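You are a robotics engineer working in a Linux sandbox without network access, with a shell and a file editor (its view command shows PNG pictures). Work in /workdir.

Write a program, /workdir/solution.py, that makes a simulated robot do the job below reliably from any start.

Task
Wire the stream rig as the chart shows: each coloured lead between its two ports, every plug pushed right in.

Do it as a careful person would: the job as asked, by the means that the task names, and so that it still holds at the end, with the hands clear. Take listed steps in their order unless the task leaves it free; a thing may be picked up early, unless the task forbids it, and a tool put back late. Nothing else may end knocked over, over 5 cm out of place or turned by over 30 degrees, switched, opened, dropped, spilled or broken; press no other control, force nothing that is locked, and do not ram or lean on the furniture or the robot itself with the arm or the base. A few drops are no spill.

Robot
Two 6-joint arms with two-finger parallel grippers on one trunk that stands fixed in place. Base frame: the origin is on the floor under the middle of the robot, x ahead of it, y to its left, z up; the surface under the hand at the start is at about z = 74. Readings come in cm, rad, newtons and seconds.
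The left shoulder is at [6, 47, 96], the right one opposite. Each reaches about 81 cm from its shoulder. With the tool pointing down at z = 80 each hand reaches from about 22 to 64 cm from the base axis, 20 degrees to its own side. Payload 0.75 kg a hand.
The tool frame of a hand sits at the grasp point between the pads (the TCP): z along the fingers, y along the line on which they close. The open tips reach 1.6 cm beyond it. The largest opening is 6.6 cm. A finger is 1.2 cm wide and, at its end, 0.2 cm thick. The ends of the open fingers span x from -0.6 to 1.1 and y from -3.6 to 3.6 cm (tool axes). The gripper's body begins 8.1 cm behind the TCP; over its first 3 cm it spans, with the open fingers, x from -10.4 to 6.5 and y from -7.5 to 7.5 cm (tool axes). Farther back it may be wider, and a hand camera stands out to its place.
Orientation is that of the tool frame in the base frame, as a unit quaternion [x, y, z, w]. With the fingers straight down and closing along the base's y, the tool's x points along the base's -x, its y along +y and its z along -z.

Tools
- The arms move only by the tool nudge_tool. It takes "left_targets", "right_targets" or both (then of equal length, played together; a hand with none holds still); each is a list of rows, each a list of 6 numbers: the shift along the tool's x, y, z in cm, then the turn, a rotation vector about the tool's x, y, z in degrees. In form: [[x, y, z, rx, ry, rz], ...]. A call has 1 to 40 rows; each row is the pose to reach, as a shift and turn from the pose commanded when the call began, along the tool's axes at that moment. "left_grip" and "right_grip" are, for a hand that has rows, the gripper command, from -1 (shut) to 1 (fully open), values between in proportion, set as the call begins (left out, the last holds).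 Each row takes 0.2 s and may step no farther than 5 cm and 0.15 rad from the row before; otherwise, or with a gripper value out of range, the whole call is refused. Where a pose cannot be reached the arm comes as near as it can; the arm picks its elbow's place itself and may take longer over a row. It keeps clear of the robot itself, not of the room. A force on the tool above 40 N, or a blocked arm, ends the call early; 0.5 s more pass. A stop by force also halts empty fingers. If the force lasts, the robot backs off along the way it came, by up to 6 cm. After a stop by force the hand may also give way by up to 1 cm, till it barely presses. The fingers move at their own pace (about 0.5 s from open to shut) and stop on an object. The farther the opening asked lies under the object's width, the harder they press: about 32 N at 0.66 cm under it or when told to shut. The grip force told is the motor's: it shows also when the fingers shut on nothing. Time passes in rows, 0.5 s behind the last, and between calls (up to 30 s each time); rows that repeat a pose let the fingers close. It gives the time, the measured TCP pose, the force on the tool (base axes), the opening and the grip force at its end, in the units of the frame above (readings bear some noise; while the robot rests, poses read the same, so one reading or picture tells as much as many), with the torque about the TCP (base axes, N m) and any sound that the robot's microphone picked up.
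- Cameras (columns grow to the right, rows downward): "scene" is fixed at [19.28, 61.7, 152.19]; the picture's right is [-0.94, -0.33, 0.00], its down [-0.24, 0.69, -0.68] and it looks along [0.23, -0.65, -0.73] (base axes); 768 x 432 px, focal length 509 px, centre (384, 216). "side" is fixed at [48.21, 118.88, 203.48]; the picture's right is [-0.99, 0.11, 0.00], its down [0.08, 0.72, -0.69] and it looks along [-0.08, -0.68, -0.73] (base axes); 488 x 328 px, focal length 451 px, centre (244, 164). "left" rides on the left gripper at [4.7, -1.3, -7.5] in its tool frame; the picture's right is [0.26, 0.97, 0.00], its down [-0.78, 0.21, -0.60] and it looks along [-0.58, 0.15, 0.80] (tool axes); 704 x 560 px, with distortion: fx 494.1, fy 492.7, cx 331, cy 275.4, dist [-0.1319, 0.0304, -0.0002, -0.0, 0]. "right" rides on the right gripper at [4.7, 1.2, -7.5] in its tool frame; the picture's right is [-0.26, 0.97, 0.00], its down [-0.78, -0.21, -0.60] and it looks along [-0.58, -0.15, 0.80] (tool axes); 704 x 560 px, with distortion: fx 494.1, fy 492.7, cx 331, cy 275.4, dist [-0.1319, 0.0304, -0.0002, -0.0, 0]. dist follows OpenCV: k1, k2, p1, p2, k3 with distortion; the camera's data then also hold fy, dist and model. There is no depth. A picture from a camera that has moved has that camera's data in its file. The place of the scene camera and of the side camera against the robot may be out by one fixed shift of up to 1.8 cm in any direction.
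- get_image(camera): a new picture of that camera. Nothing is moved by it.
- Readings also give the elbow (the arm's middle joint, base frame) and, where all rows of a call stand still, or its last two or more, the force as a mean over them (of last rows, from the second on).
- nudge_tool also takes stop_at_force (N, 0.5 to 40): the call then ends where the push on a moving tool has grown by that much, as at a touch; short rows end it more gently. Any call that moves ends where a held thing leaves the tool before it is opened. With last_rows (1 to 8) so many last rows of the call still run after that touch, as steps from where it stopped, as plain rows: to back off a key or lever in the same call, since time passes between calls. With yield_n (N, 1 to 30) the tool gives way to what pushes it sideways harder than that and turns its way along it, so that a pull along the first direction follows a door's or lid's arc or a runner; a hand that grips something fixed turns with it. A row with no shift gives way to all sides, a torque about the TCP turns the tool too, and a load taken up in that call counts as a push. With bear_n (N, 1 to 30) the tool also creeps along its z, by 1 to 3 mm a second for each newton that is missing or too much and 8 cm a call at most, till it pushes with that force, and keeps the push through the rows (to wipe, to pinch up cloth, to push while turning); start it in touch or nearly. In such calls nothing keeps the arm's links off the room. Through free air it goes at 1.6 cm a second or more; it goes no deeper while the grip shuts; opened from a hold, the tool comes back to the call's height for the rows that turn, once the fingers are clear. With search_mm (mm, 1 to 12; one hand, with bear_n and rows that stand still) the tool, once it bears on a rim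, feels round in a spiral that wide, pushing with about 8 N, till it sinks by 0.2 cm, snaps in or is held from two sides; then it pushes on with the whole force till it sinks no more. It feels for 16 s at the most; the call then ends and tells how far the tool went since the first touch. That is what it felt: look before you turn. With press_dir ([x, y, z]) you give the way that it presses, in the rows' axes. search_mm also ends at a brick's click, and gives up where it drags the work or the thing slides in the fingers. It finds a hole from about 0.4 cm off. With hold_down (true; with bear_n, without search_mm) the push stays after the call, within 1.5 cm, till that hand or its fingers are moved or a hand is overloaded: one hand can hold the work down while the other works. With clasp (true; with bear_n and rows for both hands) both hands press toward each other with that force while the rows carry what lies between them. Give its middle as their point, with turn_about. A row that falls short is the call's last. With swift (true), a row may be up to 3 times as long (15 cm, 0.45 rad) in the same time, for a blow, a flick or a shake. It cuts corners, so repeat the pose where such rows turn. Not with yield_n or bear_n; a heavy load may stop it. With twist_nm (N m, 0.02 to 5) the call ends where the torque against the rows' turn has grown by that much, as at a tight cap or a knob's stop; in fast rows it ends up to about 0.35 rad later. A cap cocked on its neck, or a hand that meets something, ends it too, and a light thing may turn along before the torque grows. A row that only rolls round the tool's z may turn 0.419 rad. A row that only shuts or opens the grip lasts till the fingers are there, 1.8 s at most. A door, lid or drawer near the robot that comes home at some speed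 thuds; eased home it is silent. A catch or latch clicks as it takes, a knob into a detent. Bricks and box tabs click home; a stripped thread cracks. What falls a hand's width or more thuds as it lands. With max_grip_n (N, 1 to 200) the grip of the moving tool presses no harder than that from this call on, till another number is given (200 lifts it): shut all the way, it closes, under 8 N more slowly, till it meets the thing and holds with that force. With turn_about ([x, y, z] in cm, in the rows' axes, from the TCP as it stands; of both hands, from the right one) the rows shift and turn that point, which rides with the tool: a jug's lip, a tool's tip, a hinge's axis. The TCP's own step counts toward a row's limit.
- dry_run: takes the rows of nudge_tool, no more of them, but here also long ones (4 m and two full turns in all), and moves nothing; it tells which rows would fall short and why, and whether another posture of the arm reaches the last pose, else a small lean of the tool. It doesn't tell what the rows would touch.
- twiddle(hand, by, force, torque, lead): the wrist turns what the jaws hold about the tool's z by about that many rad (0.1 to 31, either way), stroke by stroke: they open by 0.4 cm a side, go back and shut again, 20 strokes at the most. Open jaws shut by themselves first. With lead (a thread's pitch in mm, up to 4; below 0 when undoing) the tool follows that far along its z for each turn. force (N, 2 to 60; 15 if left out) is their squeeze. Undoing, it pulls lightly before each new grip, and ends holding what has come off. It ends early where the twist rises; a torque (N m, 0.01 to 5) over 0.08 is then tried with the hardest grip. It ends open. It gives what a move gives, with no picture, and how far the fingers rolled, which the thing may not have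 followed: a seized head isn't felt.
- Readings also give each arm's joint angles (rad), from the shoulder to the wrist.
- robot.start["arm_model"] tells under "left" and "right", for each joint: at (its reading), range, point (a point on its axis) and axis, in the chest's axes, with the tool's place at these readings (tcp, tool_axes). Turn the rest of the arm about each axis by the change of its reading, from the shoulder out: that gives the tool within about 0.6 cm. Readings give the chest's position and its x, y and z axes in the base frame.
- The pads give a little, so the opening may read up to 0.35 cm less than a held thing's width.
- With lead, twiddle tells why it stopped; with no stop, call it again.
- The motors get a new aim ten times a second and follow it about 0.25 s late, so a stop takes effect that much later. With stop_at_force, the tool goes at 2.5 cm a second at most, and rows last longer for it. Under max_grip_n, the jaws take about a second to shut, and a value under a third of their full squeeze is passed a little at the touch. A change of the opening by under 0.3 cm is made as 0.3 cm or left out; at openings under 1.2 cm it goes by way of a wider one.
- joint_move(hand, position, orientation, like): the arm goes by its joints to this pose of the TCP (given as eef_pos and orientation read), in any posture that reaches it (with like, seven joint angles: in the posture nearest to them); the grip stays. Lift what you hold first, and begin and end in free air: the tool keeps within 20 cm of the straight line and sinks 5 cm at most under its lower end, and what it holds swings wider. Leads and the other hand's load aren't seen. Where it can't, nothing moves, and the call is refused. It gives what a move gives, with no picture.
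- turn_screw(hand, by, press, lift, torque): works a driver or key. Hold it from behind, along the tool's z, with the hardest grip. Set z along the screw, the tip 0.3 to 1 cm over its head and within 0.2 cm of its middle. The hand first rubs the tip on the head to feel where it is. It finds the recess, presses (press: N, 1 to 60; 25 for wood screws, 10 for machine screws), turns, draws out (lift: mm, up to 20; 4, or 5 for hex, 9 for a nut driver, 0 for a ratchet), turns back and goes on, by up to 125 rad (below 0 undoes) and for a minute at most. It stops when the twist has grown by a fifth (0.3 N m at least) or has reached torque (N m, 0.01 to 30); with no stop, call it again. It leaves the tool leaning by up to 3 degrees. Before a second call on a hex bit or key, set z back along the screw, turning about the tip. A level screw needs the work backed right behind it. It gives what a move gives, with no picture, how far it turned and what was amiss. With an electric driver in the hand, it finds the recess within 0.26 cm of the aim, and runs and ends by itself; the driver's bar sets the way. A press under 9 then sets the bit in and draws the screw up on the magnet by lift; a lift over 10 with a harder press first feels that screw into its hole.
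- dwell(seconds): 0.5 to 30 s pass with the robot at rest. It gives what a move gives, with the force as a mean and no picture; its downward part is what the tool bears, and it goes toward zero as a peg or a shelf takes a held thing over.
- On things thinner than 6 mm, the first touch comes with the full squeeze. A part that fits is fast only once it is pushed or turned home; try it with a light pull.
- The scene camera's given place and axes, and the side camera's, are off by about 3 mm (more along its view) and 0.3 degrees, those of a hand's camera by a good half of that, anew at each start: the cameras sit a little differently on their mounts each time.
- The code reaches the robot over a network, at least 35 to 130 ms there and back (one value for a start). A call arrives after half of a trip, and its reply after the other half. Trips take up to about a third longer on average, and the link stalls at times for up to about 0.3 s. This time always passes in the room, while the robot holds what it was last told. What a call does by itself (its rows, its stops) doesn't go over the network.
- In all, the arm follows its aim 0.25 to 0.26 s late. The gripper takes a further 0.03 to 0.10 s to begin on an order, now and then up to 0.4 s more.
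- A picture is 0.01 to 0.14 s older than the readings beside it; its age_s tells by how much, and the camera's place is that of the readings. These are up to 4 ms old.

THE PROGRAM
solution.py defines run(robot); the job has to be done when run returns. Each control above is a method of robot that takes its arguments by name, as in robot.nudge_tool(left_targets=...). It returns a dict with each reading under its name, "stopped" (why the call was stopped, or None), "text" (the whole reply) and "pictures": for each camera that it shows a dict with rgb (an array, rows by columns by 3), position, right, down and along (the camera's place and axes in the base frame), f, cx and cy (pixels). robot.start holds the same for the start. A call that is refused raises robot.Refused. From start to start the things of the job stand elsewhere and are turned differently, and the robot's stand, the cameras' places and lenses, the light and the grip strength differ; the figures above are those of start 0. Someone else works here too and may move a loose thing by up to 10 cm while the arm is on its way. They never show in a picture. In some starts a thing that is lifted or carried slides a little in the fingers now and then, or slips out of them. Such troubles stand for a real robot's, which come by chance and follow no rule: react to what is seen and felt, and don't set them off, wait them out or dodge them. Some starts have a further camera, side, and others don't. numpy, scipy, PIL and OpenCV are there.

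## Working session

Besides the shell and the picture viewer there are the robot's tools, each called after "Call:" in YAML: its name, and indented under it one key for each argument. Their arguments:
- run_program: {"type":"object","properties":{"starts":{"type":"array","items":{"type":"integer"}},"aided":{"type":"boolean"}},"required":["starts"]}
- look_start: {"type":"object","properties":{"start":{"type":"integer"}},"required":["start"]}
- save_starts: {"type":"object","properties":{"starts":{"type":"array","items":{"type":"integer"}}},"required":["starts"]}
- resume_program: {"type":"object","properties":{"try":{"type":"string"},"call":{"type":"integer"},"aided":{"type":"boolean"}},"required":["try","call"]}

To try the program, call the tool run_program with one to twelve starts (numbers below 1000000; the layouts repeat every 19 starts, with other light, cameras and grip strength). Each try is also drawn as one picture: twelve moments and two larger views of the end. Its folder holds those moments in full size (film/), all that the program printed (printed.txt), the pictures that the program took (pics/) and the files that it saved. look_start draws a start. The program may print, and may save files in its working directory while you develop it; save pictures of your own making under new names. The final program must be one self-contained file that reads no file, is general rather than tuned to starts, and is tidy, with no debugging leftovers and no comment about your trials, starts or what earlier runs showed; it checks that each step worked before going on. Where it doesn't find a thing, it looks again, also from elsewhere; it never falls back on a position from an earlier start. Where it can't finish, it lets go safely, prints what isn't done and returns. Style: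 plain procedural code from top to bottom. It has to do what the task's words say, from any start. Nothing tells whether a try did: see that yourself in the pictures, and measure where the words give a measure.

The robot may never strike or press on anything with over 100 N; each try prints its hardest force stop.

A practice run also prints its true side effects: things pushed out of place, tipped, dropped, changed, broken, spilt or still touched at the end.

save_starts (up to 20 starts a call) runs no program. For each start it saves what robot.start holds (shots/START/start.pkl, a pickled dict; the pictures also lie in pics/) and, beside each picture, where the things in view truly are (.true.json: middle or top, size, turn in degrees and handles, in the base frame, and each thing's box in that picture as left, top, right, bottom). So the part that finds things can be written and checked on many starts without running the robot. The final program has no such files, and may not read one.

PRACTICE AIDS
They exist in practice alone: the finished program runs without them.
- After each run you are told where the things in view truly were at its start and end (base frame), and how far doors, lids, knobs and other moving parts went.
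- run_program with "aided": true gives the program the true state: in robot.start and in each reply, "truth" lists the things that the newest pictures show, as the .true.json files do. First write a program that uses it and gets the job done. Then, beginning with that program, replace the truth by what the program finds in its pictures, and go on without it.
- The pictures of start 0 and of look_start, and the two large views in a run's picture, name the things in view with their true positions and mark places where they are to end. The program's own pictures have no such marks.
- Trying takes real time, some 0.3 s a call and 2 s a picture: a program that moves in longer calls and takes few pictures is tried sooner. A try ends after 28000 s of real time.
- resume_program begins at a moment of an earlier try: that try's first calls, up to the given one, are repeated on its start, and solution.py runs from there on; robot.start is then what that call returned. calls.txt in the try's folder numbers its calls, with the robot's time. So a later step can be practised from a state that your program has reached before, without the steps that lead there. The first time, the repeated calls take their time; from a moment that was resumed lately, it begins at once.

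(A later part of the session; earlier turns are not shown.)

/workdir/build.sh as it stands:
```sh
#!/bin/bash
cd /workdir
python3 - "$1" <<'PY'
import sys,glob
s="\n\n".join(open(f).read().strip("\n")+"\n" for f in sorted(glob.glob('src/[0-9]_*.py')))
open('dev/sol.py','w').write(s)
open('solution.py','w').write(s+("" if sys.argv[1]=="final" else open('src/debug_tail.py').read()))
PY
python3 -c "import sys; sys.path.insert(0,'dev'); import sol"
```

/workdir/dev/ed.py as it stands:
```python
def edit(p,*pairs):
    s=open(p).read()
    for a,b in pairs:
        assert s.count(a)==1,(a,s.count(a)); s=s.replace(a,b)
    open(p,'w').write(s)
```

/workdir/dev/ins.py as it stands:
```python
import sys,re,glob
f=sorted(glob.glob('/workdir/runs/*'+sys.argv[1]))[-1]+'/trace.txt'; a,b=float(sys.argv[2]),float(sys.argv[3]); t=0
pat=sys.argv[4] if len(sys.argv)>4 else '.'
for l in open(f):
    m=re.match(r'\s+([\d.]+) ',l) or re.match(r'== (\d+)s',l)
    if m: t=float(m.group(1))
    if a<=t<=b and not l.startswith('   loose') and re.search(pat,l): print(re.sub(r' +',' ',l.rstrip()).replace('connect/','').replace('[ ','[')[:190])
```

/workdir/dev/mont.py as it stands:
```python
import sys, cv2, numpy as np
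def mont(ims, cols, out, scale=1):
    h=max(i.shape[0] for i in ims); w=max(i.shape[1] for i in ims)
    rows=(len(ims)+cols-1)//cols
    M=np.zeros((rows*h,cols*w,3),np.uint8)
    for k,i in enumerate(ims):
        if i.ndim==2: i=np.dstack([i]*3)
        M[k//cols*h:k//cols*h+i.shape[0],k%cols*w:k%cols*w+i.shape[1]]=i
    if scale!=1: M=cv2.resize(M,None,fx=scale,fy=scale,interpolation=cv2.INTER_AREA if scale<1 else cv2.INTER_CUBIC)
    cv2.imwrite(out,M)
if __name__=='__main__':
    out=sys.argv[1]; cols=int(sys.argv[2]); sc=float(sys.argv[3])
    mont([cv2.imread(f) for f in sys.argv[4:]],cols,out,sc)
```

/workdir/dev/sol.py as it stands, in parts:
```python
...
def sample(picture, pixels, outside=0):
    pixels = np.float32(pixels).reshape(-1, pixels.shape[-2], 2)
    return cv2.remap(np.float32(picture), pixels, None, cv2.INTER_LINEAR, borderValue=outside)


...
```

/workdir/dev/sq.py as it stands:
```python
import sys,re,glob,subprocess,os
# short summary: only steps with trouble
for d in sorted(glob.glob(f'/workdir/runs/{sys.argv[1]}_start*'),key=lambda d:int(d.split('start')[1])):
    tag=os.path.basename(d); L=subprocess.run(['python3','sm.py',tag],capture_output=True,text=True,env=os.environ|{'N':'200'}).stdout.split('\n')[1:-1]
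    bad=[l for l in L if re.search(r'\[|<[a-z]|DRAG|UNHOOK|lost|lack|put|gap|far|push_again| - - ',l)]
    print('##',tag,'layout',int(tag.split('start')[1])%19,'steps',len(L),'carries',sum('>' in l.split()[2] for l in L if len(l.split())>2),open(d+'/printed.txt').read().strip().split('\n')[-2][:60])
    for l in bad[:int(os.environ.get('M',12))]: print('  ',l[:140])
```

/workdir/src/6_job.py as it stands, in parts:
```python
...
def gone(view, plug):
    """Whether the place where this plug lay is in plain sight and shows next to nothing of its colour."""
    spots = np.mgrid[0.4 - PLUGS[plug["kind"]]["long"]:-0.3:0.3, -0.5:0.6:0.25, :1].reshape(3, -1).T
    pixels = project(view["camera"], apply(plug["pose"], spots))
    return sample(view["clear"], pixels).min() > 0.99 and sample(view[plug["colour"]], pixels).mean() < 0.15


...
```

```bash
cd /workdir/dev && cat tb.py | head -40; grep "loose" ../runs/035_start1/trace.txt | tail -2; grep "loose" ../runs/035_start6/trace.txt | tail -1;  grep "loose" ../runs/035_start7/trace.txt | tail -8 | cut -c1-330; RES=.14 LINES=1 python3 tb.py 035_start1:4 035_start6:5 035_start7:9 035_start16:6
```

```text
from t_tab import *
# usage: tb.py TAG:k ...   top-down mosaics of survey k
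ims=[]; cache={}
for a in sys.argv[1:]:
    tag,ks=a.split(':')
    L=load(tag); T=pickle.load(open(rundir(tag)+'/tables.pkl','rb'))
    for k in ks.split(','):
        t=T[int(k)]; views=[view_of(L[i]) for i in t['pics']]; im,px=picture(views,float(os.environ.get('RES',.115)))
        if os.environ.get('LINES'):
            for c,line in t['lines'].items(): cv2.polylines(im,[np.int32([px(p) for p in line])],False,(255,255,255),1)
        cv2.putText(im,tag[4:]+' #'+k,(3,im.shape[0]-6),0,.6,(0,255,255),2); ims.append(im)
mont(ims,2 if len(ims)>1 else 1,'/workdir/view/a.png',1)
   loose K(-8.0,6.1,4;0.97) K(-8.3,11.3,4;0.91) B(-5.5,24.0,-28;0.98) B(-22.5,17.2,-69;0.97) G(-24.5,-41.3,-80;0.98) G(-12.9,-36.3,-43;0.96) O(-15.6,-31.5,88;0.97) O(-15.5,-33.1,-79;0.62) P(-9.4,-4.3,9;0.98) P(-10.2,1.0,10;0.98) R(-9.7,29.8,13;0.98) R(-24.7,41.3,81;0.97) Y(-10.2,-9.5,23;0.99) Y(-8.8,-13.1,27;0.99) lacking []
   loose K(-8.0,6.1,4;0.98) K(-8.3,11.3,4;0.92) B(-5.5,24.0,-27;0.98) B(-22.4,17.2,-69;0.97) G(-24.5,-41.3,-80;0.98) G(-12.9,-36.3,-43;0.96) O(-15.6,-31.5,88;0.97) O(-15.5,-33.1,-79;0.62) P(-10.2,0.8,9;0.99) P(-9.4,-4.4,10;0.98) R(-24.7,41.3,81;0.98) R(-9.7,29.8,13;0.98) Y(-10.2,-9.5,23;0.99) Y(-8.8,-13.1,27;0.99) lacking []
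   loose K(-2.7,6.2,-1;0.88) K(-2.7,11.4,-2;0.72) B(-10.1,30.2,-26;0.79) B(-11.0,28.8,-8;0.78) G(-26.7,-43.7,-92;0.98) G(-16.5,-42.7,-67;0.71) O(-13.6,-33.9,62;0.98) Or(-14.0,-48.5,-57;0.62) P(-5.1,0.6,15;0.99) P(-3.8,-4.4,15;0.98) R(-9.6,35.2,5;0.99) R(-10.4,26.8,-9;0.99) Y(-11.3,-8.9,-18;0.99) Y(-13.1,-13.8,-21;0.99) lacking []
   loose K(-10.6,7.3,-8;0.95) K(-9.8,12.4,-7;0.94) B(-17.6,34.0,54;0.98) B(-7.2,31.8,47;0.98) G(-9.5,-25.1,-30;0.98) G(-15.7,-26.7,-97;0.97) O(-12.5,-34.5,80;0.97) Or(-14.0,-48.5,-57;0.62) P(-9.6,0.7,-28;0.99) P(-12.5,-4.5,-32;0.98) R(-15.8,28.1,13E;0.91) Rl(-31.0,42.0,86;0.62) Y(-5.3,-11.1,-18;0.99) Y(-3.6,-6.1,-20;0.99) lackin
   loose K(-10.5,7.3,-8;0.97) K(-9.9,12.4,-7;0.93) B(-7.2,31.8,46;0.98) B(-17.6,34.0,54;0.98) G(-9.5,-25.1,-30;0.98) G(-15.7,-26.7,-97;0.97) O(-12.5,-34.5,80;0.97) Or(-14.0,-48.5,-57;0.62) P(-9.6,0.7,-28;0.99) P(-12.5,-4.5,-32;0.98) R(-15.8,28.1,13E;0.91) Y(-3.6,-6.1,-20;0.99) Y(-5.3,-11.1,-19;0.99) lacking ['red']
   loose K(-10.5,7.3,-8;0.62) K(-9.9,12.4,-7;0.62) B(-7.2,31.8,46;0.62) B(-17.6,34.0,54;0.62) G(-9.5,-25.1,-30;0.62) G(-15.7,-26.7,-97;0.62) O(-12.5,-34.5,80;0.62) Or(-14.0,-48.5,-57;0.62) P(-9.6,0.7,-28;0.62) P(-12.5,-4.5,-32;0.62) R(-15.8,28.1,13E;0.62) Y(-3.6,-6.1,-20;0.62) Y(-5.3,-11.1,-19;0.62) lacking ['red']
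   loose K(-10.5,7.3,-8;0.62) K(-9.9,12.4,-7;0.62) B(-7.2,31.8,46;0.62) B(-17.6,34.0,54;0.62) G(-9.5,-25.1,-30;0.62) G(-15.7,-26.7,-97;0.62) O(-12.5,-34.5,80;0.62) Or(-14.0,-48.5,-57;0.62) P(-9.6,0.7,-28;0.62) P(-12.5,-4.5,-32;0.62) R(-15.8,28.1,13E;0.62) Y(-3.6,-6.1,-20;0.62) Y(-5.3,-11.1,-19;0.62) lacking ['red']
   loose K(-10.5,7.3,-8;0.62) K(-9.9,12.4,-7;0.62) B(-17.4,34.0,53;0.99) B(-7.1,31.8,47;0.99) G(-9.5,-25.1,-30;0.62) G(-15.7,-26.7,-97;0.62) O(-12.5,-34.5,80;0.62) Or(-14.0,-48.5,-57;0.62) P(-9.6,0.7,-28;0.62) P(-12.5,-4.5,-32;0.62) R(-15.7,28.1,12E;0.91) Y(-3.6,-6.1,-20;0.62) Y(-5.3,-11.1,-19;0.62) lacking ['red']
   loose K(-9.8,12.4,-7;0.96) K(-10.5,7.3,-9;0.95) B(-17.5,34.1,55;0.97) B(-7.1,31.8,47;0.62) G(-9.5,-25.1,-30;0.62) G(-15.7,-26.7,-97;0.62) O(-12.5,-34.5,80;0.62) Or(-14.0,-48.5,-57;0.62) P(-9.6,0.7,-28;0.62) P(-12.5,-4.5,-32;0.62) R(-15.7,28.1,11E;0.91) Y(-3.6,-6.1,-20;0.62) Y(-5.3,-11.1,-19;0.62) lacking ['red']
   loose K(-9.8,12.4,-7;0.62) K(-10.5,7.3,-9;0.62) B(-17.5,34.1,55;0.62) B(-7.1,31.8,47;0.62) G(-15.6,-26.8,-99;0.99) G(-9.4,-25.1,-30;0.96) O(-12.5,-34.5,80;0.62) Or(-14.0,-48.5,-57;0.62) P(-12.3,-4.6,-33;0.99) P(-9.5,0.5,-29;0.99) R(-15.7,28.1,11E;0.62) Y(-3.5,-6.2,-20;0.99) Y(-5.2,-11.1,-19;0.99) lacking ['red']
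   loose K(-9.8,12.4,-7;0.62) K(-10.5,7.3,-9;0.62) B(-17.5,34.1,55;0.62) B(-7.1,31.8,47;0.62) G(-9.4,-25.1,-30;0.99) G(-15.6,-26.7,-99;0.99) O(-12.3,-34.4,80;0.98) P(-12.3,-4.6,-33;0.62) P(-9.5,0.5,-29;0.62) R(-15.7,28.1,11E;0.62) Y(-3.5,-6.2,-20;0.62) Y(-5.2,-11.1,-19;0.62) lacking ['orange', 'red']
```

View /workdir/view/a.png

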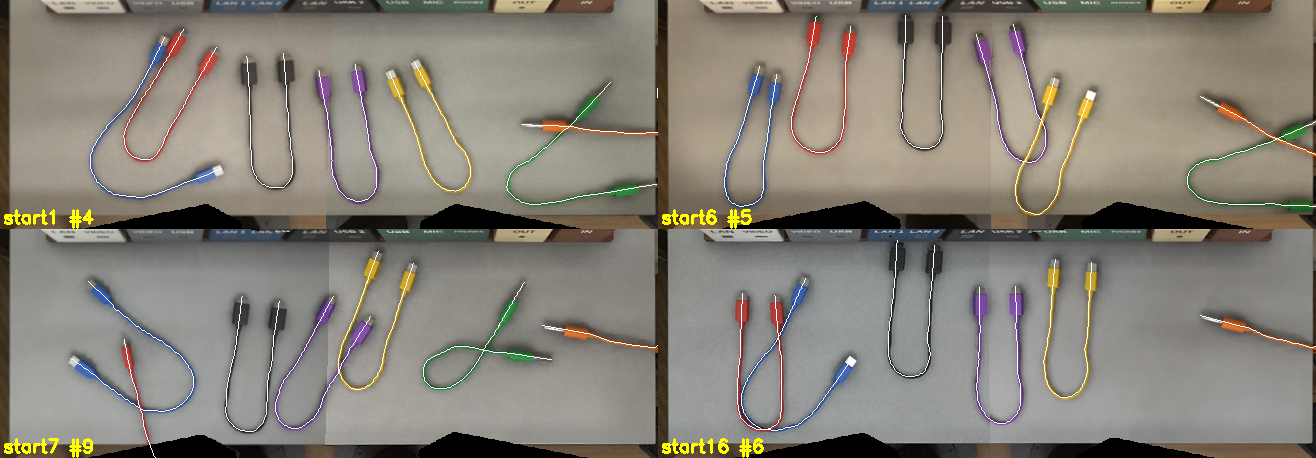

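```bash
cd /workdir && PYTHONPATH=dev python3 - <<'E'
from ed import edit
edit('src/6_job.py',
('''    """Whether the place where this plug lay is in plain sight and shows next to nothing of its colour."""''',
'''    """Whether the place where this plug lay is in plain sight and shows too little of its colour."""'''),
('''sample(view[plug["colour"]], pixels).mean() < 0.15''','''sample(view[plug["colour"]], pixels).mean() < 0.25'''))
E
./build.sh dbg && cp -r src old/src_036
```

```text
(no output)
```

Call:
run_program:
  starts: [72,67,64,57,59,69,61,68]

```text
start 72: the program ran to its end; ended at 1151 s after 851 calls; force stops 0; side effects: none; picture: runs/036_start72/film.png
truly, at the start (base frame, cm): blue lead middle [36.3, 17.8, 74.3]; blue plug middle [46.6, 16.0, 74.7], turned -109.0 degrees; blue plug middle [44.9, 11.1, 74.7], turned -109.0 degrees; red lead middle [25.1, 7.6, 74.3]; red plug middle [33.1, 14.3, 74.5], turned -65.0 degrees; red plug middle [35.3, 9.6, 74.5], turned -65.0 degrees; black lead middle [35.3, 5.3, 74.3]; black plug middle [45.9, 5.0, 74.6], turned -126.0 degrees; black plug middle [42.8, 0.8, 74.6], turned -126.0 degrees; purple lead middle [28.4, -9.6, 74.3]; purple plug middle [38.6, -7.4, 74.5], turned -92.0 degrees; purple plug middle [38.4, -12.6, 74.5], turned -92.0 degrees; yellow lead middle [26.8, -17.8, 74.3]; yellow plug middle [37.2, -17.0, 74.7], turned -100.0 degrees; yellow plug middle [36.3, -22.1, 74.7], turned -100.0 degrees; orange lead middle [25.3, -36.1, 74.3]
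truly, at the end (base frame, cm): blue lead middle [38.8, 17.0, 76.1]; blue plug middle [47.6, 27.1, 78.0], turned -88.0 degrees; blue plug middle [47.6, 6.4, 78.0], turned -90.0 degrees; red lead middle [39.0, 2.1, 76.1]; red plug middle [47.2, 12.4, 78.0], turned -90.0 degrees; red plug middle [47.2, -8.4, 78.0], turned -90.0 degrees; black lead middle [38.2, 17.1, 76.5]; black plug middle [47.2, 22.8, 78.0], turned -90.0 degrees; black plug middle [47.1, 16.8, 78.0], turned -90.0 degrees; purple lead middle [37.3, -15.8, 76.2]; purple plug middle [47.2, -12.8, 78.0], turned -90.0 degrees; purple plug middle [47.2, -18.8, 78.0], turned -90.0 degrees; yellow lead middle [38.4, -1.5, 76.2]; yellow plug middle [47.6, -4.0, 78.0], turned -90.0 degrees; yellow plug middle [47.6, 2.0, 78.0], turned -90.0 degrees; orange lead middle [38.3, -34.8, 76.2]
Every plug was seen to be home in its port.
real 1450s cpu 103s pics 145 rss 312

start 67: the program ran to its end; ended at 3210 s after 2434 calls; force stops 3, the hardest at 40 N; side effects: none; picture: runs/036_start67/film.png
truly, at the start (base frame, cm): blue lead middle [32.1, 33.0, 74.3]; blue plug middle [42.6, 30.6, 74.7], turned -117.0 degrees; blue plug middle [40.2, 26.0, 74.7], turned -117.0 degrees; red lead middle [31.1, 19.9, 74.3]; red plug middle [41.4, 18.3, 74.5], turned -113.0 degrees; red plug middle [39.3, 13.6, 74.5], turned -113.0 degrees; black lead middle [31.2, 4.7, 74.4]; black plug middle [40.9, 8.0, 74.7], turned -86.0 degrees; black plug middle [41.2, 2.8, 74.6], turned -86.0 degrees; purple lead middle [41.2, 7.8, 74.3]; purple plug middle [51.5, 7.3, 74.5], turned -107.0 degrees; purple plug middle [50.0, 2.3, 74.5], turned -107.0 degrees; yellow lead middle [40.3, -11.4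, 74.3]; yellow plug middle [48.2, -4.7, 74.7], turned -64.0 degrees; yellow plug middle [50.5, -9.3, 74.7], turned -64.0 degrees; orange lead middle [36.5, -26.5, 74.3]
truly, at the end (base frame, cm): blue lead middle [43.8, 21.8, 76.2]; blue plug middle [52.6, 32.2, 78.0], turned -90.0 degrees; blue plug middle [52.6, 11.4, 78.0], turned -90.0 degrees; red lead middle [43.9, 7.6, 76.4]; red plug middle [52.2, 17.4, 78.0], turned -90.0 degrees; red plug middle [52.2, -3.4, 78.0], turned -90.0 degrees; black lead middle [42.5, 24.6, 76.3]; black plug middle [52.1, 27.8, 78.0], turned -90.0 degrees; black plug middle [52.2, 21.8, 78.0], turned -90.0 degrees; purple lead middle [42.3, -10.8, 76.2]; purple plug middle [52.2, -7.8, 78.0], turned -90.0 degrees; purple plug middle [52.2, -13.8, 77.9], turned -90.0 degrees; yellow lead middle [43.0, 2.9, 75.9]; yellow plug middle [52.6, 1.0, 78.0], turned -90.0 degrees; yellow plug middle [52.6, 7.0, 78.0], turned -90.0 degrees; orange lead middle [43.3, -30.0, 76.4]
Every plug was seen to be home in its port.
real 4014s cpu 232s pics 377 rss 358

start 64: the program ran to its end; ended at 991 s after 737 calls; force stops 0; side effects: none; picture: runs/036_start64/film.png
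truly, at the start (base frame, cm): blue lead middle [29.9, 28.8, 74.3]; blue plug middle [40.5, 30.0, 74.7], turned -98.0 degrees; blue plug middle [39.8, 24.8, 74.7], turned -98.0 degrees; red lead middle [36.7, 16.8, 74.3]; red plug middle [46.9, 18.9, 74.5], turned -93.0 degrees; red plug middle [46.6, 13.7, 74.5], turned -93.0 degrees; black lead middle [33.7, 8.2, 74.3]; black plug middle [43.9, 9.5, 74.6], turned -98.0 degrees; black plug middle [43.2, 4.3, 74.6], turned -98.0 degrees; purple lead middle [34.0, 0.0, 74.4]; purple plug middle [44.2, -2.5, 74.5], turned -118.0 degrees; purple plug middle [41.3, -7.7, 74.6], turned -122.0 degrees; yellow lead middle [40.0, -8.3, 74.3]; yellow plug middle [50.4, -9.3, 74.7], turned -111.0 degrees; yellow plug middle [48.6, -14.2, 74.7], turned -110.0 degrees; orange lead middle [32.4, -23.7, 74.3]
truly, at the end (base frame, cm): blue lead middle [43.8, 21.8, 76.3]; blue plug middle [52.6, 32.2, 78.0], turned -90.0 degrees; blue plug middle [52.6, 11.4, 78.0], turned -90.0 degrees; red lead middle [43.8, 7.0, 76.6]; red plug middle [52.2, 17.4, 77.9], turned -90.0 degrees; red plug middle [52.2, -3.4, 78.0], turned -91.0 degrees; black lead middle [42.6, 24.8, 76.2]; black plug middle [52.2, 27.8, 78.0], turned -90.0 degrees; black plug middle [52.2, 21.8, 78.0], turned -90.0 degrees; purple lead middle [42.6, -11.5, 75.9]; purple plug middle [52.2, -7.8, 78.0], turned -90.0 degrees; purple plug middle [52.2, -13.8, 78.0], turned -89.0 degrees; yellow lead middle [42.7, 4.1, 76.1]; yellow plug middle [52.6, 7.0, 78.0], turned -90.0 degrees; yellow plug middle [52.6, 1.0, 78.0], turned -90.0 degrees; orange lead middle [43.3, -29.8, 76.4]
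Every plug was seen to be home in its port.
real 1290s cpu 93s pics 120 rss 309

start 57: the program ran to its end; ended at 1187 s after 868 calls; force stops 1, the hardest at 40 N; side effects: none; picture: runs/036_start57/film.png
truly, at the start (base frame, cm): blue lead middle [37.8, 27.3, 74.3]; blue plug middle [48.5, 27.7, 74.7], turned -102.0 degrees; blue plug middle [47.5, 22.6, 74.7], turned -102.0 degrees; red lead middle [40.6, 9.5, 74.4]; red plug middle [48.3, 16.6, 74.5], turned -61.0 degrees; red plug middle [50.5, 11.9, 74.5], turned -60.0 degrees; black lead middle [33.3, 8.4, 74.6]; black plug middle [40.7, 15.9, 74.6], turned -58.0 degrees; black plug middle [42.4, 11.4, 74.7], turned -51.0 degrees; purple lead middle [34.3, 6.1, 74.5]; purple plug middle [43.9, 2.6, 74.6], turned -126.0 degrees; purple plug middle [41.9, -1.0, 74.6], turned -119.0 degrees; yellow lead middle [39.6, -10.2, 74.3]; yellow plug middle [49.6, -7.0, 74.7], turned -87.0 degrees; yellow plug middle [49.9, -12.1, 74.7], turned -87.0 degrees; orange lead middle [36.6, -17.0, 74.3]
truly, at the end (base frame, cm): blue lead middle [44.0, 27.2, 76.0]; blue plug middle [52.6, 37.2, 78.0], turned -90.0 degrees; blue plug middle [52.6, 16.4, 78.0], turned -90.0 degrees; red lead middle [43.9, 12.0, 76.1]; red plug middle [52.2, 22.4, 78.0], turned -89.0 degrees; red plug middle [52.2, 1.6, 78.0], turned -91.0 degrees; black lead middle [42.5, 29.8, 76.4]; black plug middle [52.2, 32.8, 78.0], turned -90.0 degrees; black plug middle [52.2, 26.8, 78.0], turned -90.0 degrees; purple lead middle [42.4, -5.8, 76.1]; purple plug middle [52.2, -2.8, 78.0], turned -90.0 degrees; purple plug middle [52.2, -8.8, 78.0], turned -90.0 degrees; yellow lead middle [42.7, 9.0,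 76.1]; yellow plug middle [52.6, 12.0, 78.0], turned -90.0 degrees; yellow plug middle [52.6, 6.0, 78.0], turned -90.0 degrees; orange lead middle [43.2, -24.8, 76.5]
Every plug was seen to be home in its port.
real 1494s cpu 112s pics 142 rss 320

start 59: the program ran to its end; ended at 998 s after 722 calls; force stops 0; side effects: none; picture: runs/036_start59/film.png
truly, at the start (base frame, cm): blue lead middle [34.5, 26.9, 74.3]; blue plug middle [45.0, 28.6, 74.7], turned -95.0 degrees; blue plug middle [44.6, 23.4, 74.7], turned -95.0 degrees; red lead middle [39.9, 16.7, 74.3]; red plug middle [50.3, 16.5, 74.5], turned -106.0 degrees; red plug middle [48.9, 11.5, 74.5], turned -106.0 degrees; black lead middle [39.3, 3.1, 74.3]; black plug middle [49.5, 3.5, 74.6], turned -103.0 degrees; black plug middle [48.4, -1.6, 74.6], turned -103.0 degrees; purple lead middle [33.9, -11.0, 74.3]; purple plug middle [44.1, -8.0, 74.5], turned -84.0 degrees; purple plug middle [43.9, -13.6, 74.8], turned -90.0 degrees; yellow lead middle [40.5, -16.6, 74.4]; yellow plug middle [50.7, -18.8, 74.7], turned -117.0 degrees; yellow plug middle [48.4, -23.5, 74.7], turned -117.0 degrees; orange lead middle [35.6, -32.0, 74.3]
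truly, at the end (base frame, cm): blue lead middle [43.7, 16.8, 76.5]; blue plug middle [52.6, 27.2, 78.0], turned -89.0 degrees; blue plug middle [52.6, 6.4, 78.0], turned -90.0 degrees; red lead middle [43.7, 2.0, 76.7]; red plug middle [52.2, 12.4, 77.9], turned -89.0 degrees; red plug middle [52.2, -8.4, 78.0], turned -91.0 degrees; black lead middle [42.5, 19.8, 76.6]; black plug middle [52.2, 22.8, 78.0], turned -90.0 degrees; black plug middle [52.2, 16.8, 78.0], turned -90.0 degrees; purple lead middle [42.3, -15.9, 76.1]; purple plug middle [52.2, -12.8, 78.0], turned -89.0 degrees; purple plug middle [52.2, -18.8, 78.0], turned -90.0 degrees; yellow lead middle [42.8, -0.8, 76.0]; yellow plug middle [52.6, 2.0, 78.0], turned -90.0 degrees; yellow plug middle [52.6, -4.0, 78.0], turned -90.0 degrees; orange lead middle [43.3, -34.9, 76.4]
Every plug was seen to be home in its port.
real 1257s cpu 86s pics 117 rss 289

start 69: the program ran to its end; ended at 1057 s after 760 calls; force stops 0; side effects: none; picture: runs/036_start69/film.png
truly, at the start (base frame, cm): blue lead middle [35.1, 38.5, 74.3]; blue plug middle [45.6, 40.7, 74.7], turned -92.0 degrees; blue plug middle [45.4, 35.5, 74.7], turned -92.0 degrees; red lead middle [36.7, 22.5, 74.4]; red plug middle [46.2, 27.0, 74.5], turned -79.0 degrees; red plug middle [46.9, 21.9, 74.5], turned -78.0 degrees; black lead middle [38.8, 16.1, 74.4]; black plug middle [48.8, 14.6, 74.6], turned -113.0 degrees; black plug middle [47.2, 10.3, 74.6], turned -112.0 degrees; purple lead middle [34.9, -0.3, 74.3]; purple plug middle [44.1, 4.5, 74.5], turned -77.0 degrees; purple plug middle [45.3, -0.6, 74.5], turned -77.0 degrees; yellow lead middle [36.4, -8.2, 74.3]; yellow plug middle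 [46.7, -6.5, 74.7], turned -95.0 degrees; yellow plug middle [46.2, -11.7, 74.7], turned -95.0 degrees; orange lead middle [38.8, -16.0, 74.3]
truly, at the end (base frame, cm): blue lead middle [43.7, 26.8, 76.7]; blue plug middle [52.6, 37.2, 78.0], turned -90.0 degrees; blue plug middle [52.6, 16.4, 78.0], turned -90.0 degrees; red lead middle [43.9, 12.0, 76.3]; red plug middle [52.2, 22.4, 77.9], turned -90.0 degrees; red plug middle [52.2, 1.6, 78.0], turned -90.0 degrees; black lead middle [42.5, 29.8, 76.1]; black plug middle [52.1, 32.8, 77.9], turned -90.0 degrees; black plug middle [52.2, 26.8, 78.0], turned -90.0 degrees; purple lead middle [42.3, -5.8, 76.1]; purple plug middle [52.2, -2.8, 77.9], turned -90.0 degrees; purple plug middle [52.2, -8.8, 78.0], turned -90.0 degrees; yellow lead middle [42.6, 9.0, 76.8]; yellow plug middle [52.6, 12.0, 78.0], turned -90.0 degrees; yellow plug middle [52.6, 6.0, 77.9], turned -90.0 degrees; orange lead middle [43.2, -24.8, 76.7]
Every plug was seen to be home in its port.
real 1304s cpu 87s pics 124 rss 329

start 61: the program ran to its end; ended at 1119 s after 769 calls; force stops 0; side effects: none; picture: runs/036_start61/film.png
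truly, at the start (base frame, cm): blue lead middle [39.7, 26.7, 74.5]; blue plug middle [47.6, 26.3, 74.7], turned -75.0 degrees; blue plug middle [48.9, 21.3, 74.7], turned -76.0 degrees; red lead middle [31.1, 28.1, 74.3]; red plug middle [40.9, 24.6, 74.5], turned -125.0 degrees; red plug middle [37.9, 20.3, 74.5], turned -125.0 degrees; black lead middle [35.6, 8.4, 74.3]; black plug middle [44.3, 13.8, 74.6], turned -73.0 degrees; black plug middle [45.8, 8.8, 74.6], turned -73.0 degrees; purple lead middle [34.4, 0.5, 74.4]; purple plug middle [44.8, 2.0, 74.5], turned -95.0 degrees; purple plug middle [44.1, -3.2, 74.6], turned -96.0 degrees; yellow lead middle [41.4, -2.0, 74.3]; yellow plug middle [51.6, 0.4, 74.7], turned -91.0 degrees; yellow plug middle [51.5, -4.8, 74.7], turned -91.0 degrees; orange lead middle [39.2, -19.0, 74.3]
truly, at the end (base frame, cm): blue lead middle [44.5, 28.0, 77.1]; blue plug middle [52.5, 37.2, 78.0], turned -90.0 degrees; blue plug middle [52.6, 16.4, 78.0], turned -90.0 degrees; red lead middle [43.7, 12.1, 76.7]; red plug middle [52.2, 22.3, 77.9], turned -89.0 degrees; red plug middle [52.2, 1.6, 77.9], turned -90.0 degrees; black lead middle [42.6, 29.8, 76.1]; black plug middle [52.2, 32.8, 78.0], turned -90.0 degrees; black plug middle [52.2, 26.8, 78.0], turned -90.0 degrees; purple lead middle [42.3, -5.8, 76.1]; purple plug middle [52.2, -2.8, 78.0], turned -90.0 degrees; purple plug middle [52.2, -8.8, 77.9], turned -90.0 degrees; yellow lead middle [42.7, 8.9, 76.0]; yellow plug middle [52.6, 12.0, 77.9], turned -89.0 degrees; yellow plug middle [52.6, 6.0, 78.0], turned -90.0 degrees; orange lead middle [43.3, -25.0, 76.5]
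Every plug was seen to be home in its port.
real 1355s cpu 102s pics 125 rss 288

start 68: the program ran to its end; ended at 1089 s after 801 calls; force stops 1, the hardest at 40 N; side effects: none; picture: runs/036_start68/film.png
truly, at the start (base frame, cm): blue lead middle [35.9, 26.0, 74.3]; blue plug middle [43.9, 33.2, 74.7], turned -62.0 degrees; blue plug middle [46.1, 28.5, 74.7], turned -61.0 degrees; red lead middle [32.3, 18.9, 74.4]; red plug middle [41.9, 22.7, 74.6], turned -83.0 degrees; red plug middle [42.7, 17.4, 74.5], turned -85.0 degrees; black lead middle [37.6, 6.5, 74.3]; black plug middle [46.5, 11.3, 74.6], turned -76.0 degrees; black plug middle [47.8, 6.3, 74.6], turned -76.0 degrees; purple lead middle [39.7, -0.7, 74.3]; purple plug middle [50.0, 0.8, 74.5], turned -97.0 degrees; purple plug middle [49.4, -4.4, 74.5], turned -97.0 degrees; yellow lead middle [39.9, -13.7, 74.3]; yellow plug middle [49.5, -9.4, 74.7], turned -80.0 degrees; yellow plug middle [50.4, -14.6, 74.7], turned -80.0 degrees; orange lead middle [28.4, -17.0, 74.3]
truly, at the end (base frame, cm): blue lead middle [43.8, 21.8, 76.1]; blue plug middle [52.6, 32.2, 78.0], turned -90.0 degrees; blue plug middle [52.6, 11.4, 78.0], turned -90.0 degrees; red lead middle [46.2, 7.0, 76.7]; red plug middle [52.2, -3.4, 78.0], turned -91.0 degrees; red plug middle [52.2, 17.4, 78.0], turned -89.0 degrees; black lead middle [42.4, 24.8, 76.7]; black plug middle [52.2, 27.8, 78.0], turned -90.0 degrees; black plug middle [52.2, 21.8, 78.0], turned -90.0 degrees; purple lead middle [42.3, -10.7, 76.2]; purple plug middle [52.2, -7.8, 78.0], turned -90.0 degrees; purple plug middle [52.2, -13.8, 77.9], turned -90.0 degrees; yellow lead middle [42.6, 3.9,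 76.7]; yellow plug middle [52.6, 7.0, 78.0], turned -90.0 degrees; yellow plug middle [52.6, 1.0, 78.0], turned -90.0 degrees; orange lead middle [44.8, -30.3, 77.0]
Every plug was seen to be home in its port.
real 1392s cpu 108s pics 129 rss 310
```

```bash
cd /workdir/dev && M=60 python3 sq.py 036
```

```text
## 036_start57 layout 0 steps 31 carries 11 Every plug was seen to be home in its port.
   33s UNHOOK Pl(-9.8,0.8,-37;0.98) #0 K<P,P<K,P<R,R<K,R<P l15 put-9.6,7.9,30
   57s UNHOOK Kr(-11.8,10.0,34;0.91) #1 K<P,P<K,P<R,R<K ov 15 0.0,0.0 0.0 l15 put-9.4,2.8,1
   81s UNHOOK Pr(-12.0,-3.1,-20;0.98) #2 K<P,P<K,P<R l15 put-6.0,5.2,1
   166s red -19,5>18 #5 K<P,G<Y,P<R l lack[red] g0 g0
   228s red -32,18>17 #6 K<P,G<Y,lostRr l
   444s black -27,3>6 #11 G<Y,P<R l
   552s black -26,6>18 #14 G<Y,P<R l
   714s Rr(-12.9,-5.2,-74;0.98) #18 B<R,G<Y,P<R l30 - - +
   859s Yr(-9.0,-1.0,-42;0.98) #21 R<Y l20 [102:a finger landed on something besid]
   880s Yr(-9.0,-1.0,-42;0.98) #22 R<Y l15 put-13.0,2.0,-20
   1163s push_again 13 0.1029911002845434 #29 G<O
## 036_start59 layout 2 steps 24 carries 8 Every plug was seen to be home in its port.
   34s UNHOOK Pr(-9.8,-5.8,-1;0.99) #0 P<Y,Y<P r15 put-11.1,-9.4,-28
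   59s black -21,13>33 #1 P<Y l
   692s black -26,34>27 #16 B<K l
   729s black -26,27>3 #17 B<K l
   844s black -26,2>32 #20 R<K,Y<K l
   948s push_again 13 0.10078063820705188 #22 B<K r15 -
## 036_start61 layout 4 steps 27 carries 8 Every plug was seen to be home in its port.
   123s black -24,4>32 #2 P<B,Y<B,Y<P l
   473s Pl(-9.9,-7.6,2;0.98) #11 B<K,Y<O r35 - - +
   828s Rr(-2.4,17.0,5;0.98) #19 B<K DRAG l
   864s Rr(-3.5,11.9,-20;0.98) #20 B<K l45 put-10.0,-0.4,-9
   1034s push_again 1 0.10394703513306094 #23 K<B,R<B
   1036s push_again 10 0.14644077319324791 #23 K<B,R<B r15 -
   1077s push_again 1 0.10807294790332374 #23 K<B,R<B l15 -
## 036_start64 layout 7 steps 25 carries 8 Every plug was seen to be home in its port.
   334s black -27,14>-8 #8 G<P,O<P r
   422s Yr(-8.2,-0.3,-39;0.98) #10 G<P,O<P l30 [49:a finger landed on something besid]
   443s Yr(-8.2,-0.4,-39;0.98) #11 G<P,O<P l25 put-8.5,3.2,-19
   773s black -26,-8>32 #19 G<P,O<P l
   962s push_again 6 0.10009081304563223 #23 G<P,O<P,P<G
## 036_start67 layout 10 steps 64 carries 20 Every plug was seen to be home in its port.
   255s black -28,8>-33 #6 P<K r
   288s purple -19,13>-15 #7 r [37:pinch]
   376s Yl(-14.8,3.6,57;0.96) #10 G<P l10 [45:sits badly in the fingers] putNone
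   555s Yl(-8.7,10.5,17;0.98) #15 B<R,G<P l20 [62:grip]
   572s Yl(-8.9,10.5,16;0.98) #16 B<R,G<P l15 [65:grip]
   628s Yr(-8.3,1.4,12;0.97) #18 B<R,G<P r45 - - - - - - - - [86:did not go into MINI PC LAN] putNone
   844s Yr(-9.4,3.3,-2;0.98) #19 B<R,G<P l35 - - - - - - - - [105:did not go into MINI PC LAN] putNone
   1002s Yl(-13.8,9.4,67;0.97) #20 B<R,G<P l15 - [111:sits badly in the fingers] putNone
   1093s Pr(-11.2,-21.6,-58;0.90) #22 B<R,G<P,P<O,Y<B ov 121 -0.1,0.2 2.4 r15 [121:a finger landed on something besid]
   1110s Pr(-11.7,-22.4,-61;0.83) #23 B<R,G<P,P<O,Y<B ov 124 -0.5,0.0 2.8 r15 put-10.0,-10.8,-30
   1183s Yl(-8.8,9.8,-1;0.97) #25 B<R,Y<B DRAG l
   1203s Yr(-13.0,10.1,-3;0.98) #26 B<R DRAG l
   1224s Yl(-21.1,11.1,15;0.82) #27 B<R l15 put-6.0,11.1,7
   1246s black -27,-30>-4 #28 B<R r [140:pinch]
   1267s black -28,-30>-4 #29 B<R r
   1301s Yl(-6.5,11.0,7;0.98) #30 B<R,P<K l20 - - - - - - - - [161:did not go into ROUTER LAN 2] putNone
   1428s Yl(-9.1,10.0,4;0.98) #31 B<R,P<K l20 - - - - - [175:sits badly in the fingers] putNone
   1520s yellow -21,19>8 #32 B<R,P<K l [177:pinch]
   1547s Yl(-8.8,9.9,6;0.98) #33 B<R,P<K DRAG l
   1567s Yr(-13.2,9.0,-2;0.98) #34 B<R,P<K l35 [182:a finger landed on something besid]
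   1584s Yl(-15.3,11.4,31;0.98) #35 B<R,P<K l15 put-9.5,11.4,15
   1606s Yl(-10.0,11.2,15;0.98) #36 B<R,P<K l20 - - - - - - - - [204:did not go into ROUTER LAN 2] putNone
   1733s Yl(-9.2,10.1,3;0.98) #37 B<R,P<K l20 - - - - - - - [222:sits badly in the fingers] putNone
   1851s yellow -24,15>4 #38 B<R,P<K l [224:pinch]
   1875s Yl(-8.9,9.8,3;0.98) #39 B<R,P<K DRAG l
   1896s Yr(-13.3,9.7,-1;0.98) #40 B<R,P<K l15 put-10.0,4.0,0
   1917s Yr(-10.4,4.2,-2;0.98) #41 B<R,P<K l35 - - - - - - - - [248:did not go into MINI PC LAN] putNone
   2102s black -27,-7>24 #42 B<R,P<K,Y<K l
   2142s Yr(-9.4,3.7,-4;0.98) #43 B<K,B<R l35 - - - - - - - - [269:did not go into MINI PC LAN] putNone
   2324s Yr(-9.2,3.9,2;0.98) #44 B<K,B<R DRAG l [271:pinch]
   2343s Yr(-9.2,4.3,-4;0.97) #45 B<K,B<R l35 - - - - - - - - [290:did not go into MINI PC LAN] putNone
   2538s Yr(-9.2,4.6,-5;0.98) #46 B<K,B<R l35 - - - - - - - - [309:did not go into MINI PC LAN] putNone
   2761s Yr(-17.7,10.3,78;0.89) #48 B<K,B<R l25 - [317:sits badly in the fingers] putNone
   2806s Yr(-9.0,4.3,-27;0.99) #49 B<K,B<R l35 - gap6=0.47
   2843s push_again 6 0.46994718741353536 #49 B<K,B<R gap6=0.47 l40 +
   3019s Rr(-10.1,5.3,-7;0.98) #54 Y<R ov 348 0.0,0.2 0.0 r45 [348:a finger landed on something besid]
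   3077s Rr(-11.9,1.9,-51;0.98) #56 B<R,R<Y l15 put-15.0,-1.4,-25
   3168s push_again 5 0.11549311867607721 #57 B<R l20 -
## 036_start68 layout 11 steps 28 carries 10 Every plug was seen to be home in its port.
   139s Gr(-10.7,-27.8,4;0.98) #3 B<R r0 - - [22:did not go into PREAMP OUT] putNone
   461s Pl(-6.1,0.7,31;0.99) #11 B<R,Y<O r20 - - +
   525s black -22,8>-4 #12 B<R,Y<O r
   604s Rr(-11.8,11.2,17;0.99) #14 P<K,Y<O r45 - - - +
   683s Rl(-10.7,8.8,91;0.98) #15 K<R,P<K,P<R,Y<O l0 put-10.0,11.8,45
   706s Yl(-10.3,45.6,177;0.75) #16 K<R,K<Y,P<K,P<Y,Y<G,Y<P DRAG l [82:pinch]
   966s black -26,-4>32 #23 P<K l
   1081s push_again 9 0.10334674432507113 #25 B<K
## 036_start69 layout 12 steps 26 carries 8 Every plug was seen to be home in its port.
   36s UNHOOK Kl(-4.9,12.6,-23;0.97) #0 K<R,R<K l15 put-4.6,22.9,19
   255s black -21,17>18 #5 l
   369s Rr(-10.0,-1.1,-4;0.99) #8 l35 - - - +
   983s push_again 3 0.11483678811132646 #22 R<Y l15 -
   1004s push_again 12 0.1237178688941522 #22 R<Y r15 -
   1042s push_again 6 0.13417017390203417 #22 R<Y
## 036_start72 layout 15 steps 30 carries 8 Every plug was seen to be home in its port.
   46s black -19,14>-12 #0 r
   90s Rl(-15.6,22.3,25;0.99) #1 Y<K ov 19 2.6 l15 put-6.0,22.3,12
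   230s black -27,-13>18 #5 Y<K r
   406s Or(-14.3,-24.4,37;0.98) #9 G<B r0 - - [54:did not go into PHONES AMP IN] putNone
   499s Or(-8.8,-31.7,-46;0.98) #11 G<B r0 - - gap13=0.17
   545s push_again 13 0.17369647805035124 #11 G<B gap13=0.17 r10 +
   786s Rr(-10.0,3.6,-7;0.99) #18 O<Y r15 - - +
   934s Yr(-10.0,5.9,6;0.78) #21 R<Y r15 [115:a finger landed on something besid]
   950s Yl(-10.9,7.2,-5;0.83) #22 R<Y l20 [118:a finger landed on something besid]
   969s Yr(-9.3,5.5,5;0.87) #23 R<Y r15 put-8.5,4.0,2
   1031s Yl(-5.6,9.8,59;0.99) #25 R<Y r20 put-10.0,10.0,29
   1101s push_again 10 0.12827428478782557 #26 R<Y r15 -
```

```bash
cd /workdir/dev && python3 ins.py 036_start67 376 470 "" | cut -c1-220 | head -70; cat rl.py | head -20
```

```text
== 376s Yl(-14.8,3.6,57;0.96)
 381.3 l travel/swing/go [-16.45 1.98 7.21] [57. 1. 10.] F [-6. 11. -0.] w 6.59
 pic 44 l move_plug/find_again/look marks 25 True [-0.09 0.1 0.01]
 again Yl(-14.5,3.9,54;0.64) z 0.74 [54. 0. -3.]
 take left 10 [0.7 0.7] 0.2
 382.8 l take_hold/settle/go [-14.29 4.06 3.59] [55. 0. 10.] F [8. -12. -4.] w 2.92
 383.6 l take_hold/settle/go [-14.87 3.58 3.95] [53. -0. 9.] F [8. -13. -3.] w 2.92
 384.3 l take_hold/settle/go [-14.4 3.79 4.29] [54. -0. 9.] F [0. 2. -3.] w 2.92
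 385.1 l take_hold/settle/go [-14.67 3.88 3.72] [54. -0. 10.] F [7. -12. -2.] w 2.92
 386.3 l take_hold/settle/go [-14.57 3.62 2.48] [54. -1. 10.] F [-5. 7. 2.] w 2.92
 387.1 l take_hold/settle/go [-14.6 3.94 1.74] [54. 0. 10.] F [1. -2. 7.] w 2.88
 388.1 l move_plug/take_hold/grip [-14.55 3.95 1.74] [54. 0. 10.] F [2. -4. 5.] w 1.3
 389.8 l handle/move_plug/go [-14.53 4.09 10.57] [54. 1. 10.] F [1. -2. -4.] w 1.3 | tip [-13.11 -3.93 5.52] [53.9 0.3 0.8]
 392.0 l move_plug/swing/go [-6.5 9.52 11.01] [0. -0. 10.] F [10. -10. -2.] w 1.3 | tip [-4.06 -0.47 5.96] [0.1 0.2 -0.2]
 393.5 l plug_in/line_up/go [-5.97 9.61 5.53] [-0. -0. 10.] F [-6. 7. 1.] w 1.3 | tip [-3.52 -0.4 0.5 ] [-0. -0.1 -0.3]
 395.3 l line_up/creep/press [-4.16 9.65 5.43] [-0. 0. 10.] F [-8. 8. 1.] w 1.3 | tip [-1.72 -0.35 0.38] [-0. 0.1 0.1]
 396.2 l line_up/creep/press [-3.64 9.98 5.16] [-0. 0. 10.] F [-8. 10. 2.] w 1.3 | tip [-1.19 -0.03 0.12] [-0. 0.1 0.1]
 pic 45 l line_up/see_held/look marks 4 True [0.02 -0.05 0.08]
 held at [-2.64 9.95 5.12] ypr [-0.4 -0.3 0.1] match 0.91 seen 0.38 shift [-0.34 -0. 0.84] [-0.3 -0.3 0.1]
!! AMISS the yellow plug sits badly in the fingers
 put None
 397.5 l put_down/swing/go [-8.64 9.58 5.15] [-0. 0. 10.] F [7. -9. -3.] w 1.3 | tip [-6.53 -0.44 0.95] [-0.8 -0.2 0.1]
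 398.9 l put_down/settle/go [-8.4 10.13 1.69] [0. -0. 10.] F [-2. 0. 10.] w 1.3 | tip [-6.29 0.13 -2.5 ] [-0.1 -0.5 -0.1]
 399.6 l put_down/settle/go [-8.33 10.01 1.72] [-0. -0. 10.] F [-7. 9. 16.] w 1.3 | tip [-6.22 -0.01 -2.47] [-0.4 -0.5 -0.2]
 400.6 l put_down/let_go/grip [-8.34 9.65 1.73] [-0. -1. 11.] F [-5. 6. 13.] w 2.52 | tip [-6.23 -0.38 -2.45] [-0.6 -0.7 -0.9]
 401.7 l put_down/let_go/go [-9.15 10.11 3.32] [-0. 0. 9.] F [6. -6. -4.] w 2.48
 403.0 l park/travel/go [-9.28 10.04 9.61] [-0. 0. 9.] F [0. -0. -5.] w 2.48
 406.2 l travel/swing/go [-13.64 20.08 41.94] [78. -9. -36.] F [0. -1. -3.] w 6.59
 pic 46 l survey/look marks 49 True [0. -0.04 0.01]
 pic 47 r survey/look marks 48 True [-0.01 -0.01 -0. ]
 plan #11 | un G<P Y<R
 moves 8.2 Rl>-4 Yr Yl Bl Br Rl>10 Kl>-3 Kl>25 Kl Kr Rr Rl Pl Pr
== 406s carry red -28,26>-4
 pinch left [-27.32 26.69 1.77] [-25.8 1.7 2.77]
 413.1 l travel/swing/go [-22.24 22.83 28.17] [-35. -31. 7.] F [6. -4. 1.] w 2.41
 416.9 l travel/swing/go [-27.18 26.72 9.42] [-143. 0. 30.] F [1. -0. 2.] w 2.41
 417.9 l travel/swing/go [-27.42 26.74 4.79] [-144. -0. 30.] F [1. -0. 3.] w 2.41
 419.0 l take_cable/settle/go [-27.38 26.8 2.31] [-143. -0. 30.] F [-0. 0. 3.] w 2.41
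 419.8 l carry/take_cable/go [-26.98 26.59 1.98] [-143. 0. 30.] F [-3. 2. 3.] w 2.41
 421.9 l carry/take_cable [-26.95 26.51 1.87] [-143. 0. 30.] F [-3. 2. 4.] w 2.45
 422.9 l carry/take_cable/grip [-26.95 26.46 1.87] [-143. 1. 30.] F [-1. 1. 1.] w 0.29
 424.4 l take_cable/swing/go [-25.52 25.91 8.81] [-143. -0. 30.] F [-1. -0. -4.] w 0.29
 426.0 l take_cable/swing/go [-20.87 24.03 16.68] [-143. 7. 21.] F [1. 0. -4.] w 0.29
 427.7 l take_cable/swing/go [-16.71 21.6 26.7 ] [-145. 13. 11.] F [2. -1. -4.] w 0.25
 430.5 l take_cable/swing/go [-13.47 1.6 26.19] [-120. 20. 18.] F [-6. 7. -2.] w 0.29
 431.9 l take_cable/swing/go [-7.59 1.91 22.56] [-119. 20. 19.] F [-8. 8. -2.] w 0.29
 433.2 l take_cable/swing/go [-13.21 1.43 17.95] [-118. 10. 25.] F [8. -10. -1.] w 0.29
 435.0 l take_cable/swing/go [-20.74 1.56 11.36] [-117. 1. 30.] F [4. -4. -1.] w 0.29
 436.7 l take_cable/swing/go [-25.92 1.66 2.54] [-117. -0. 30.] F [1. -1. 2.] w 0.29
 437.7 l take_cable/let_go/grip [-25.97 1.68 2.42] [-117. -0. 30.] F [-0. 0. 1.] w 1.76
 438.8 l take_cable/let_go/go [-26.3 1.71 5.36] [-117. -0. 30.] F [4. -6. -5.] w 1.76
 439.8 l park/travel/go [-26.42 1.88 9.66] [-117. -1. 30.] F [0. -1. -4.] w 1.76
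 443.1 l travel/swing/go [-22.05 10.93 27.33] [-22. -35. 4.] F [1. -0. -4.] w 6.59
 446.5 l travel/swing/go [-13.58 19.61 43.54] [78. -11. -37.] F [-6. 3. -5.] w 6.59
 pic 48 l survey/look marks 58 True [-0.04 -0.04 -0.03]
 pic 49 r survey/look marks 49 True [-0.01 0. -0.02]
 plan #12 | un G<P Y<R
 moves 8.3 Bl Br Rl>18 Yl Yr Kl>-3 Rl>10 Kl>25 Kl Kr Rr Rl Pl Pr
== 446s Bl(-11.3,33.8,-25;0.98)
 451.8 l travel/swing/go [-15.53 27.07 27.48] [33. -20. -5.] F [6. -2. 0.] w 6.59
 454.2 l travel/swing/go [-13.37 34.71 8.52] [-25. -0. 9.] F [0. 0. 3.] w 6.59
 pic 50 l move_plug/find_again/look marks 56 True [0.08 -0.04 0.07]
 again Bl(-11.2,33.7,-27;0.98) z 0.69 [-27. -0. 1.]
 take left 10 [0.7 0.7] 0.2
 455.6 l take_hold/settle/go [-11.4 33.82 4.03] [-27. -0. 10.] F [-4. 1. 2.] w 2.88
 456.6 l take_hold/settle/go [-11.24 33.9 1.83] [-26. 0. 10.] F [-4. 1. 4.] w 2.88
 457.5 l move_plug/take_hold/grip [-11.12 33.81 1.82] [-27. 0. 11.] F [-2. 1. 2.] w 1.4
 459.3 l handle/move_plug/go [-11.09 33.98 11.02] [-26. 0. 11.] F [-0. -0. -4.] w 1.4 | tip [-8.95 -2.27 5.87] [-26.2 -0.3 0.2]
 460.6 l move_plug/swing/go [-6.65 34.67 10.91] [-0. 0. 10.] F [-5. 2. -0.] w 1.4 | tip [-4.28 -0.54 5.72] [-0.4 0.6 0.1]
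 462.0 l plug_in/line_up/go [-5.64 34.97 5.49] [0. -0. 10.] F [2. -0. 1.] w 1.4 | tip [-3.26 -0.23 0.32] [0. 0.2 -0.2]
import sys,pickle,glob; sys.path.insert(0,'/workdir/dev')
from sol import *
from mont import mont
np.set_printoptions(precision=2,suppress=True,linewidth=200)
def rundir(tag): return sorted(glob.glob('/workdir/runs/*'+tag))[-1]
def load(tag): return pickle.load(open(rundir(tag)+'/log.pkl','rb'))
def view_of(e):
    pic=dict(e['pic'],rgb=cv2.imdecode(e['png'],1)); v=develop(pic,e['hand'],e['width']); v['camera']=e['camera']; return v
def bgr(v): return np.uint8(255*np.clip(v['rgb'][...,::-1]/255,0,1)**.7).copy()
def draw(v,kind,pose,im,col=(0,255,255)):
    pts,n=outline(PARTS[kind],inverse(pose)@v['camera'])
    for p in project(v['camera'],apply(pose,pts)): cv2.circle(im,tuple(np.int32(np.clip(p,-999,1999)*16)),14,col,-1,cv2.LINE_AA,4)
    return im
def ypr(p): return np.degrees(Rotation.from_matrix(p[:3,:3]).as_euler('ZYX'))
if __name__=='__main__':
    L=load(sys.argv[1]); cols=int(sys.argv[2]); sc=float(sys.argv[3]); crop=sys.argv[4]; ims=[]
    for k in sys.argv[5:]:
        e=L[int(k)]; v=view_of(e); im=bgr(v)
        for kind,pose,m in e['fits']: draw(v,kind,pose,im)
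        if crop!='-':
```

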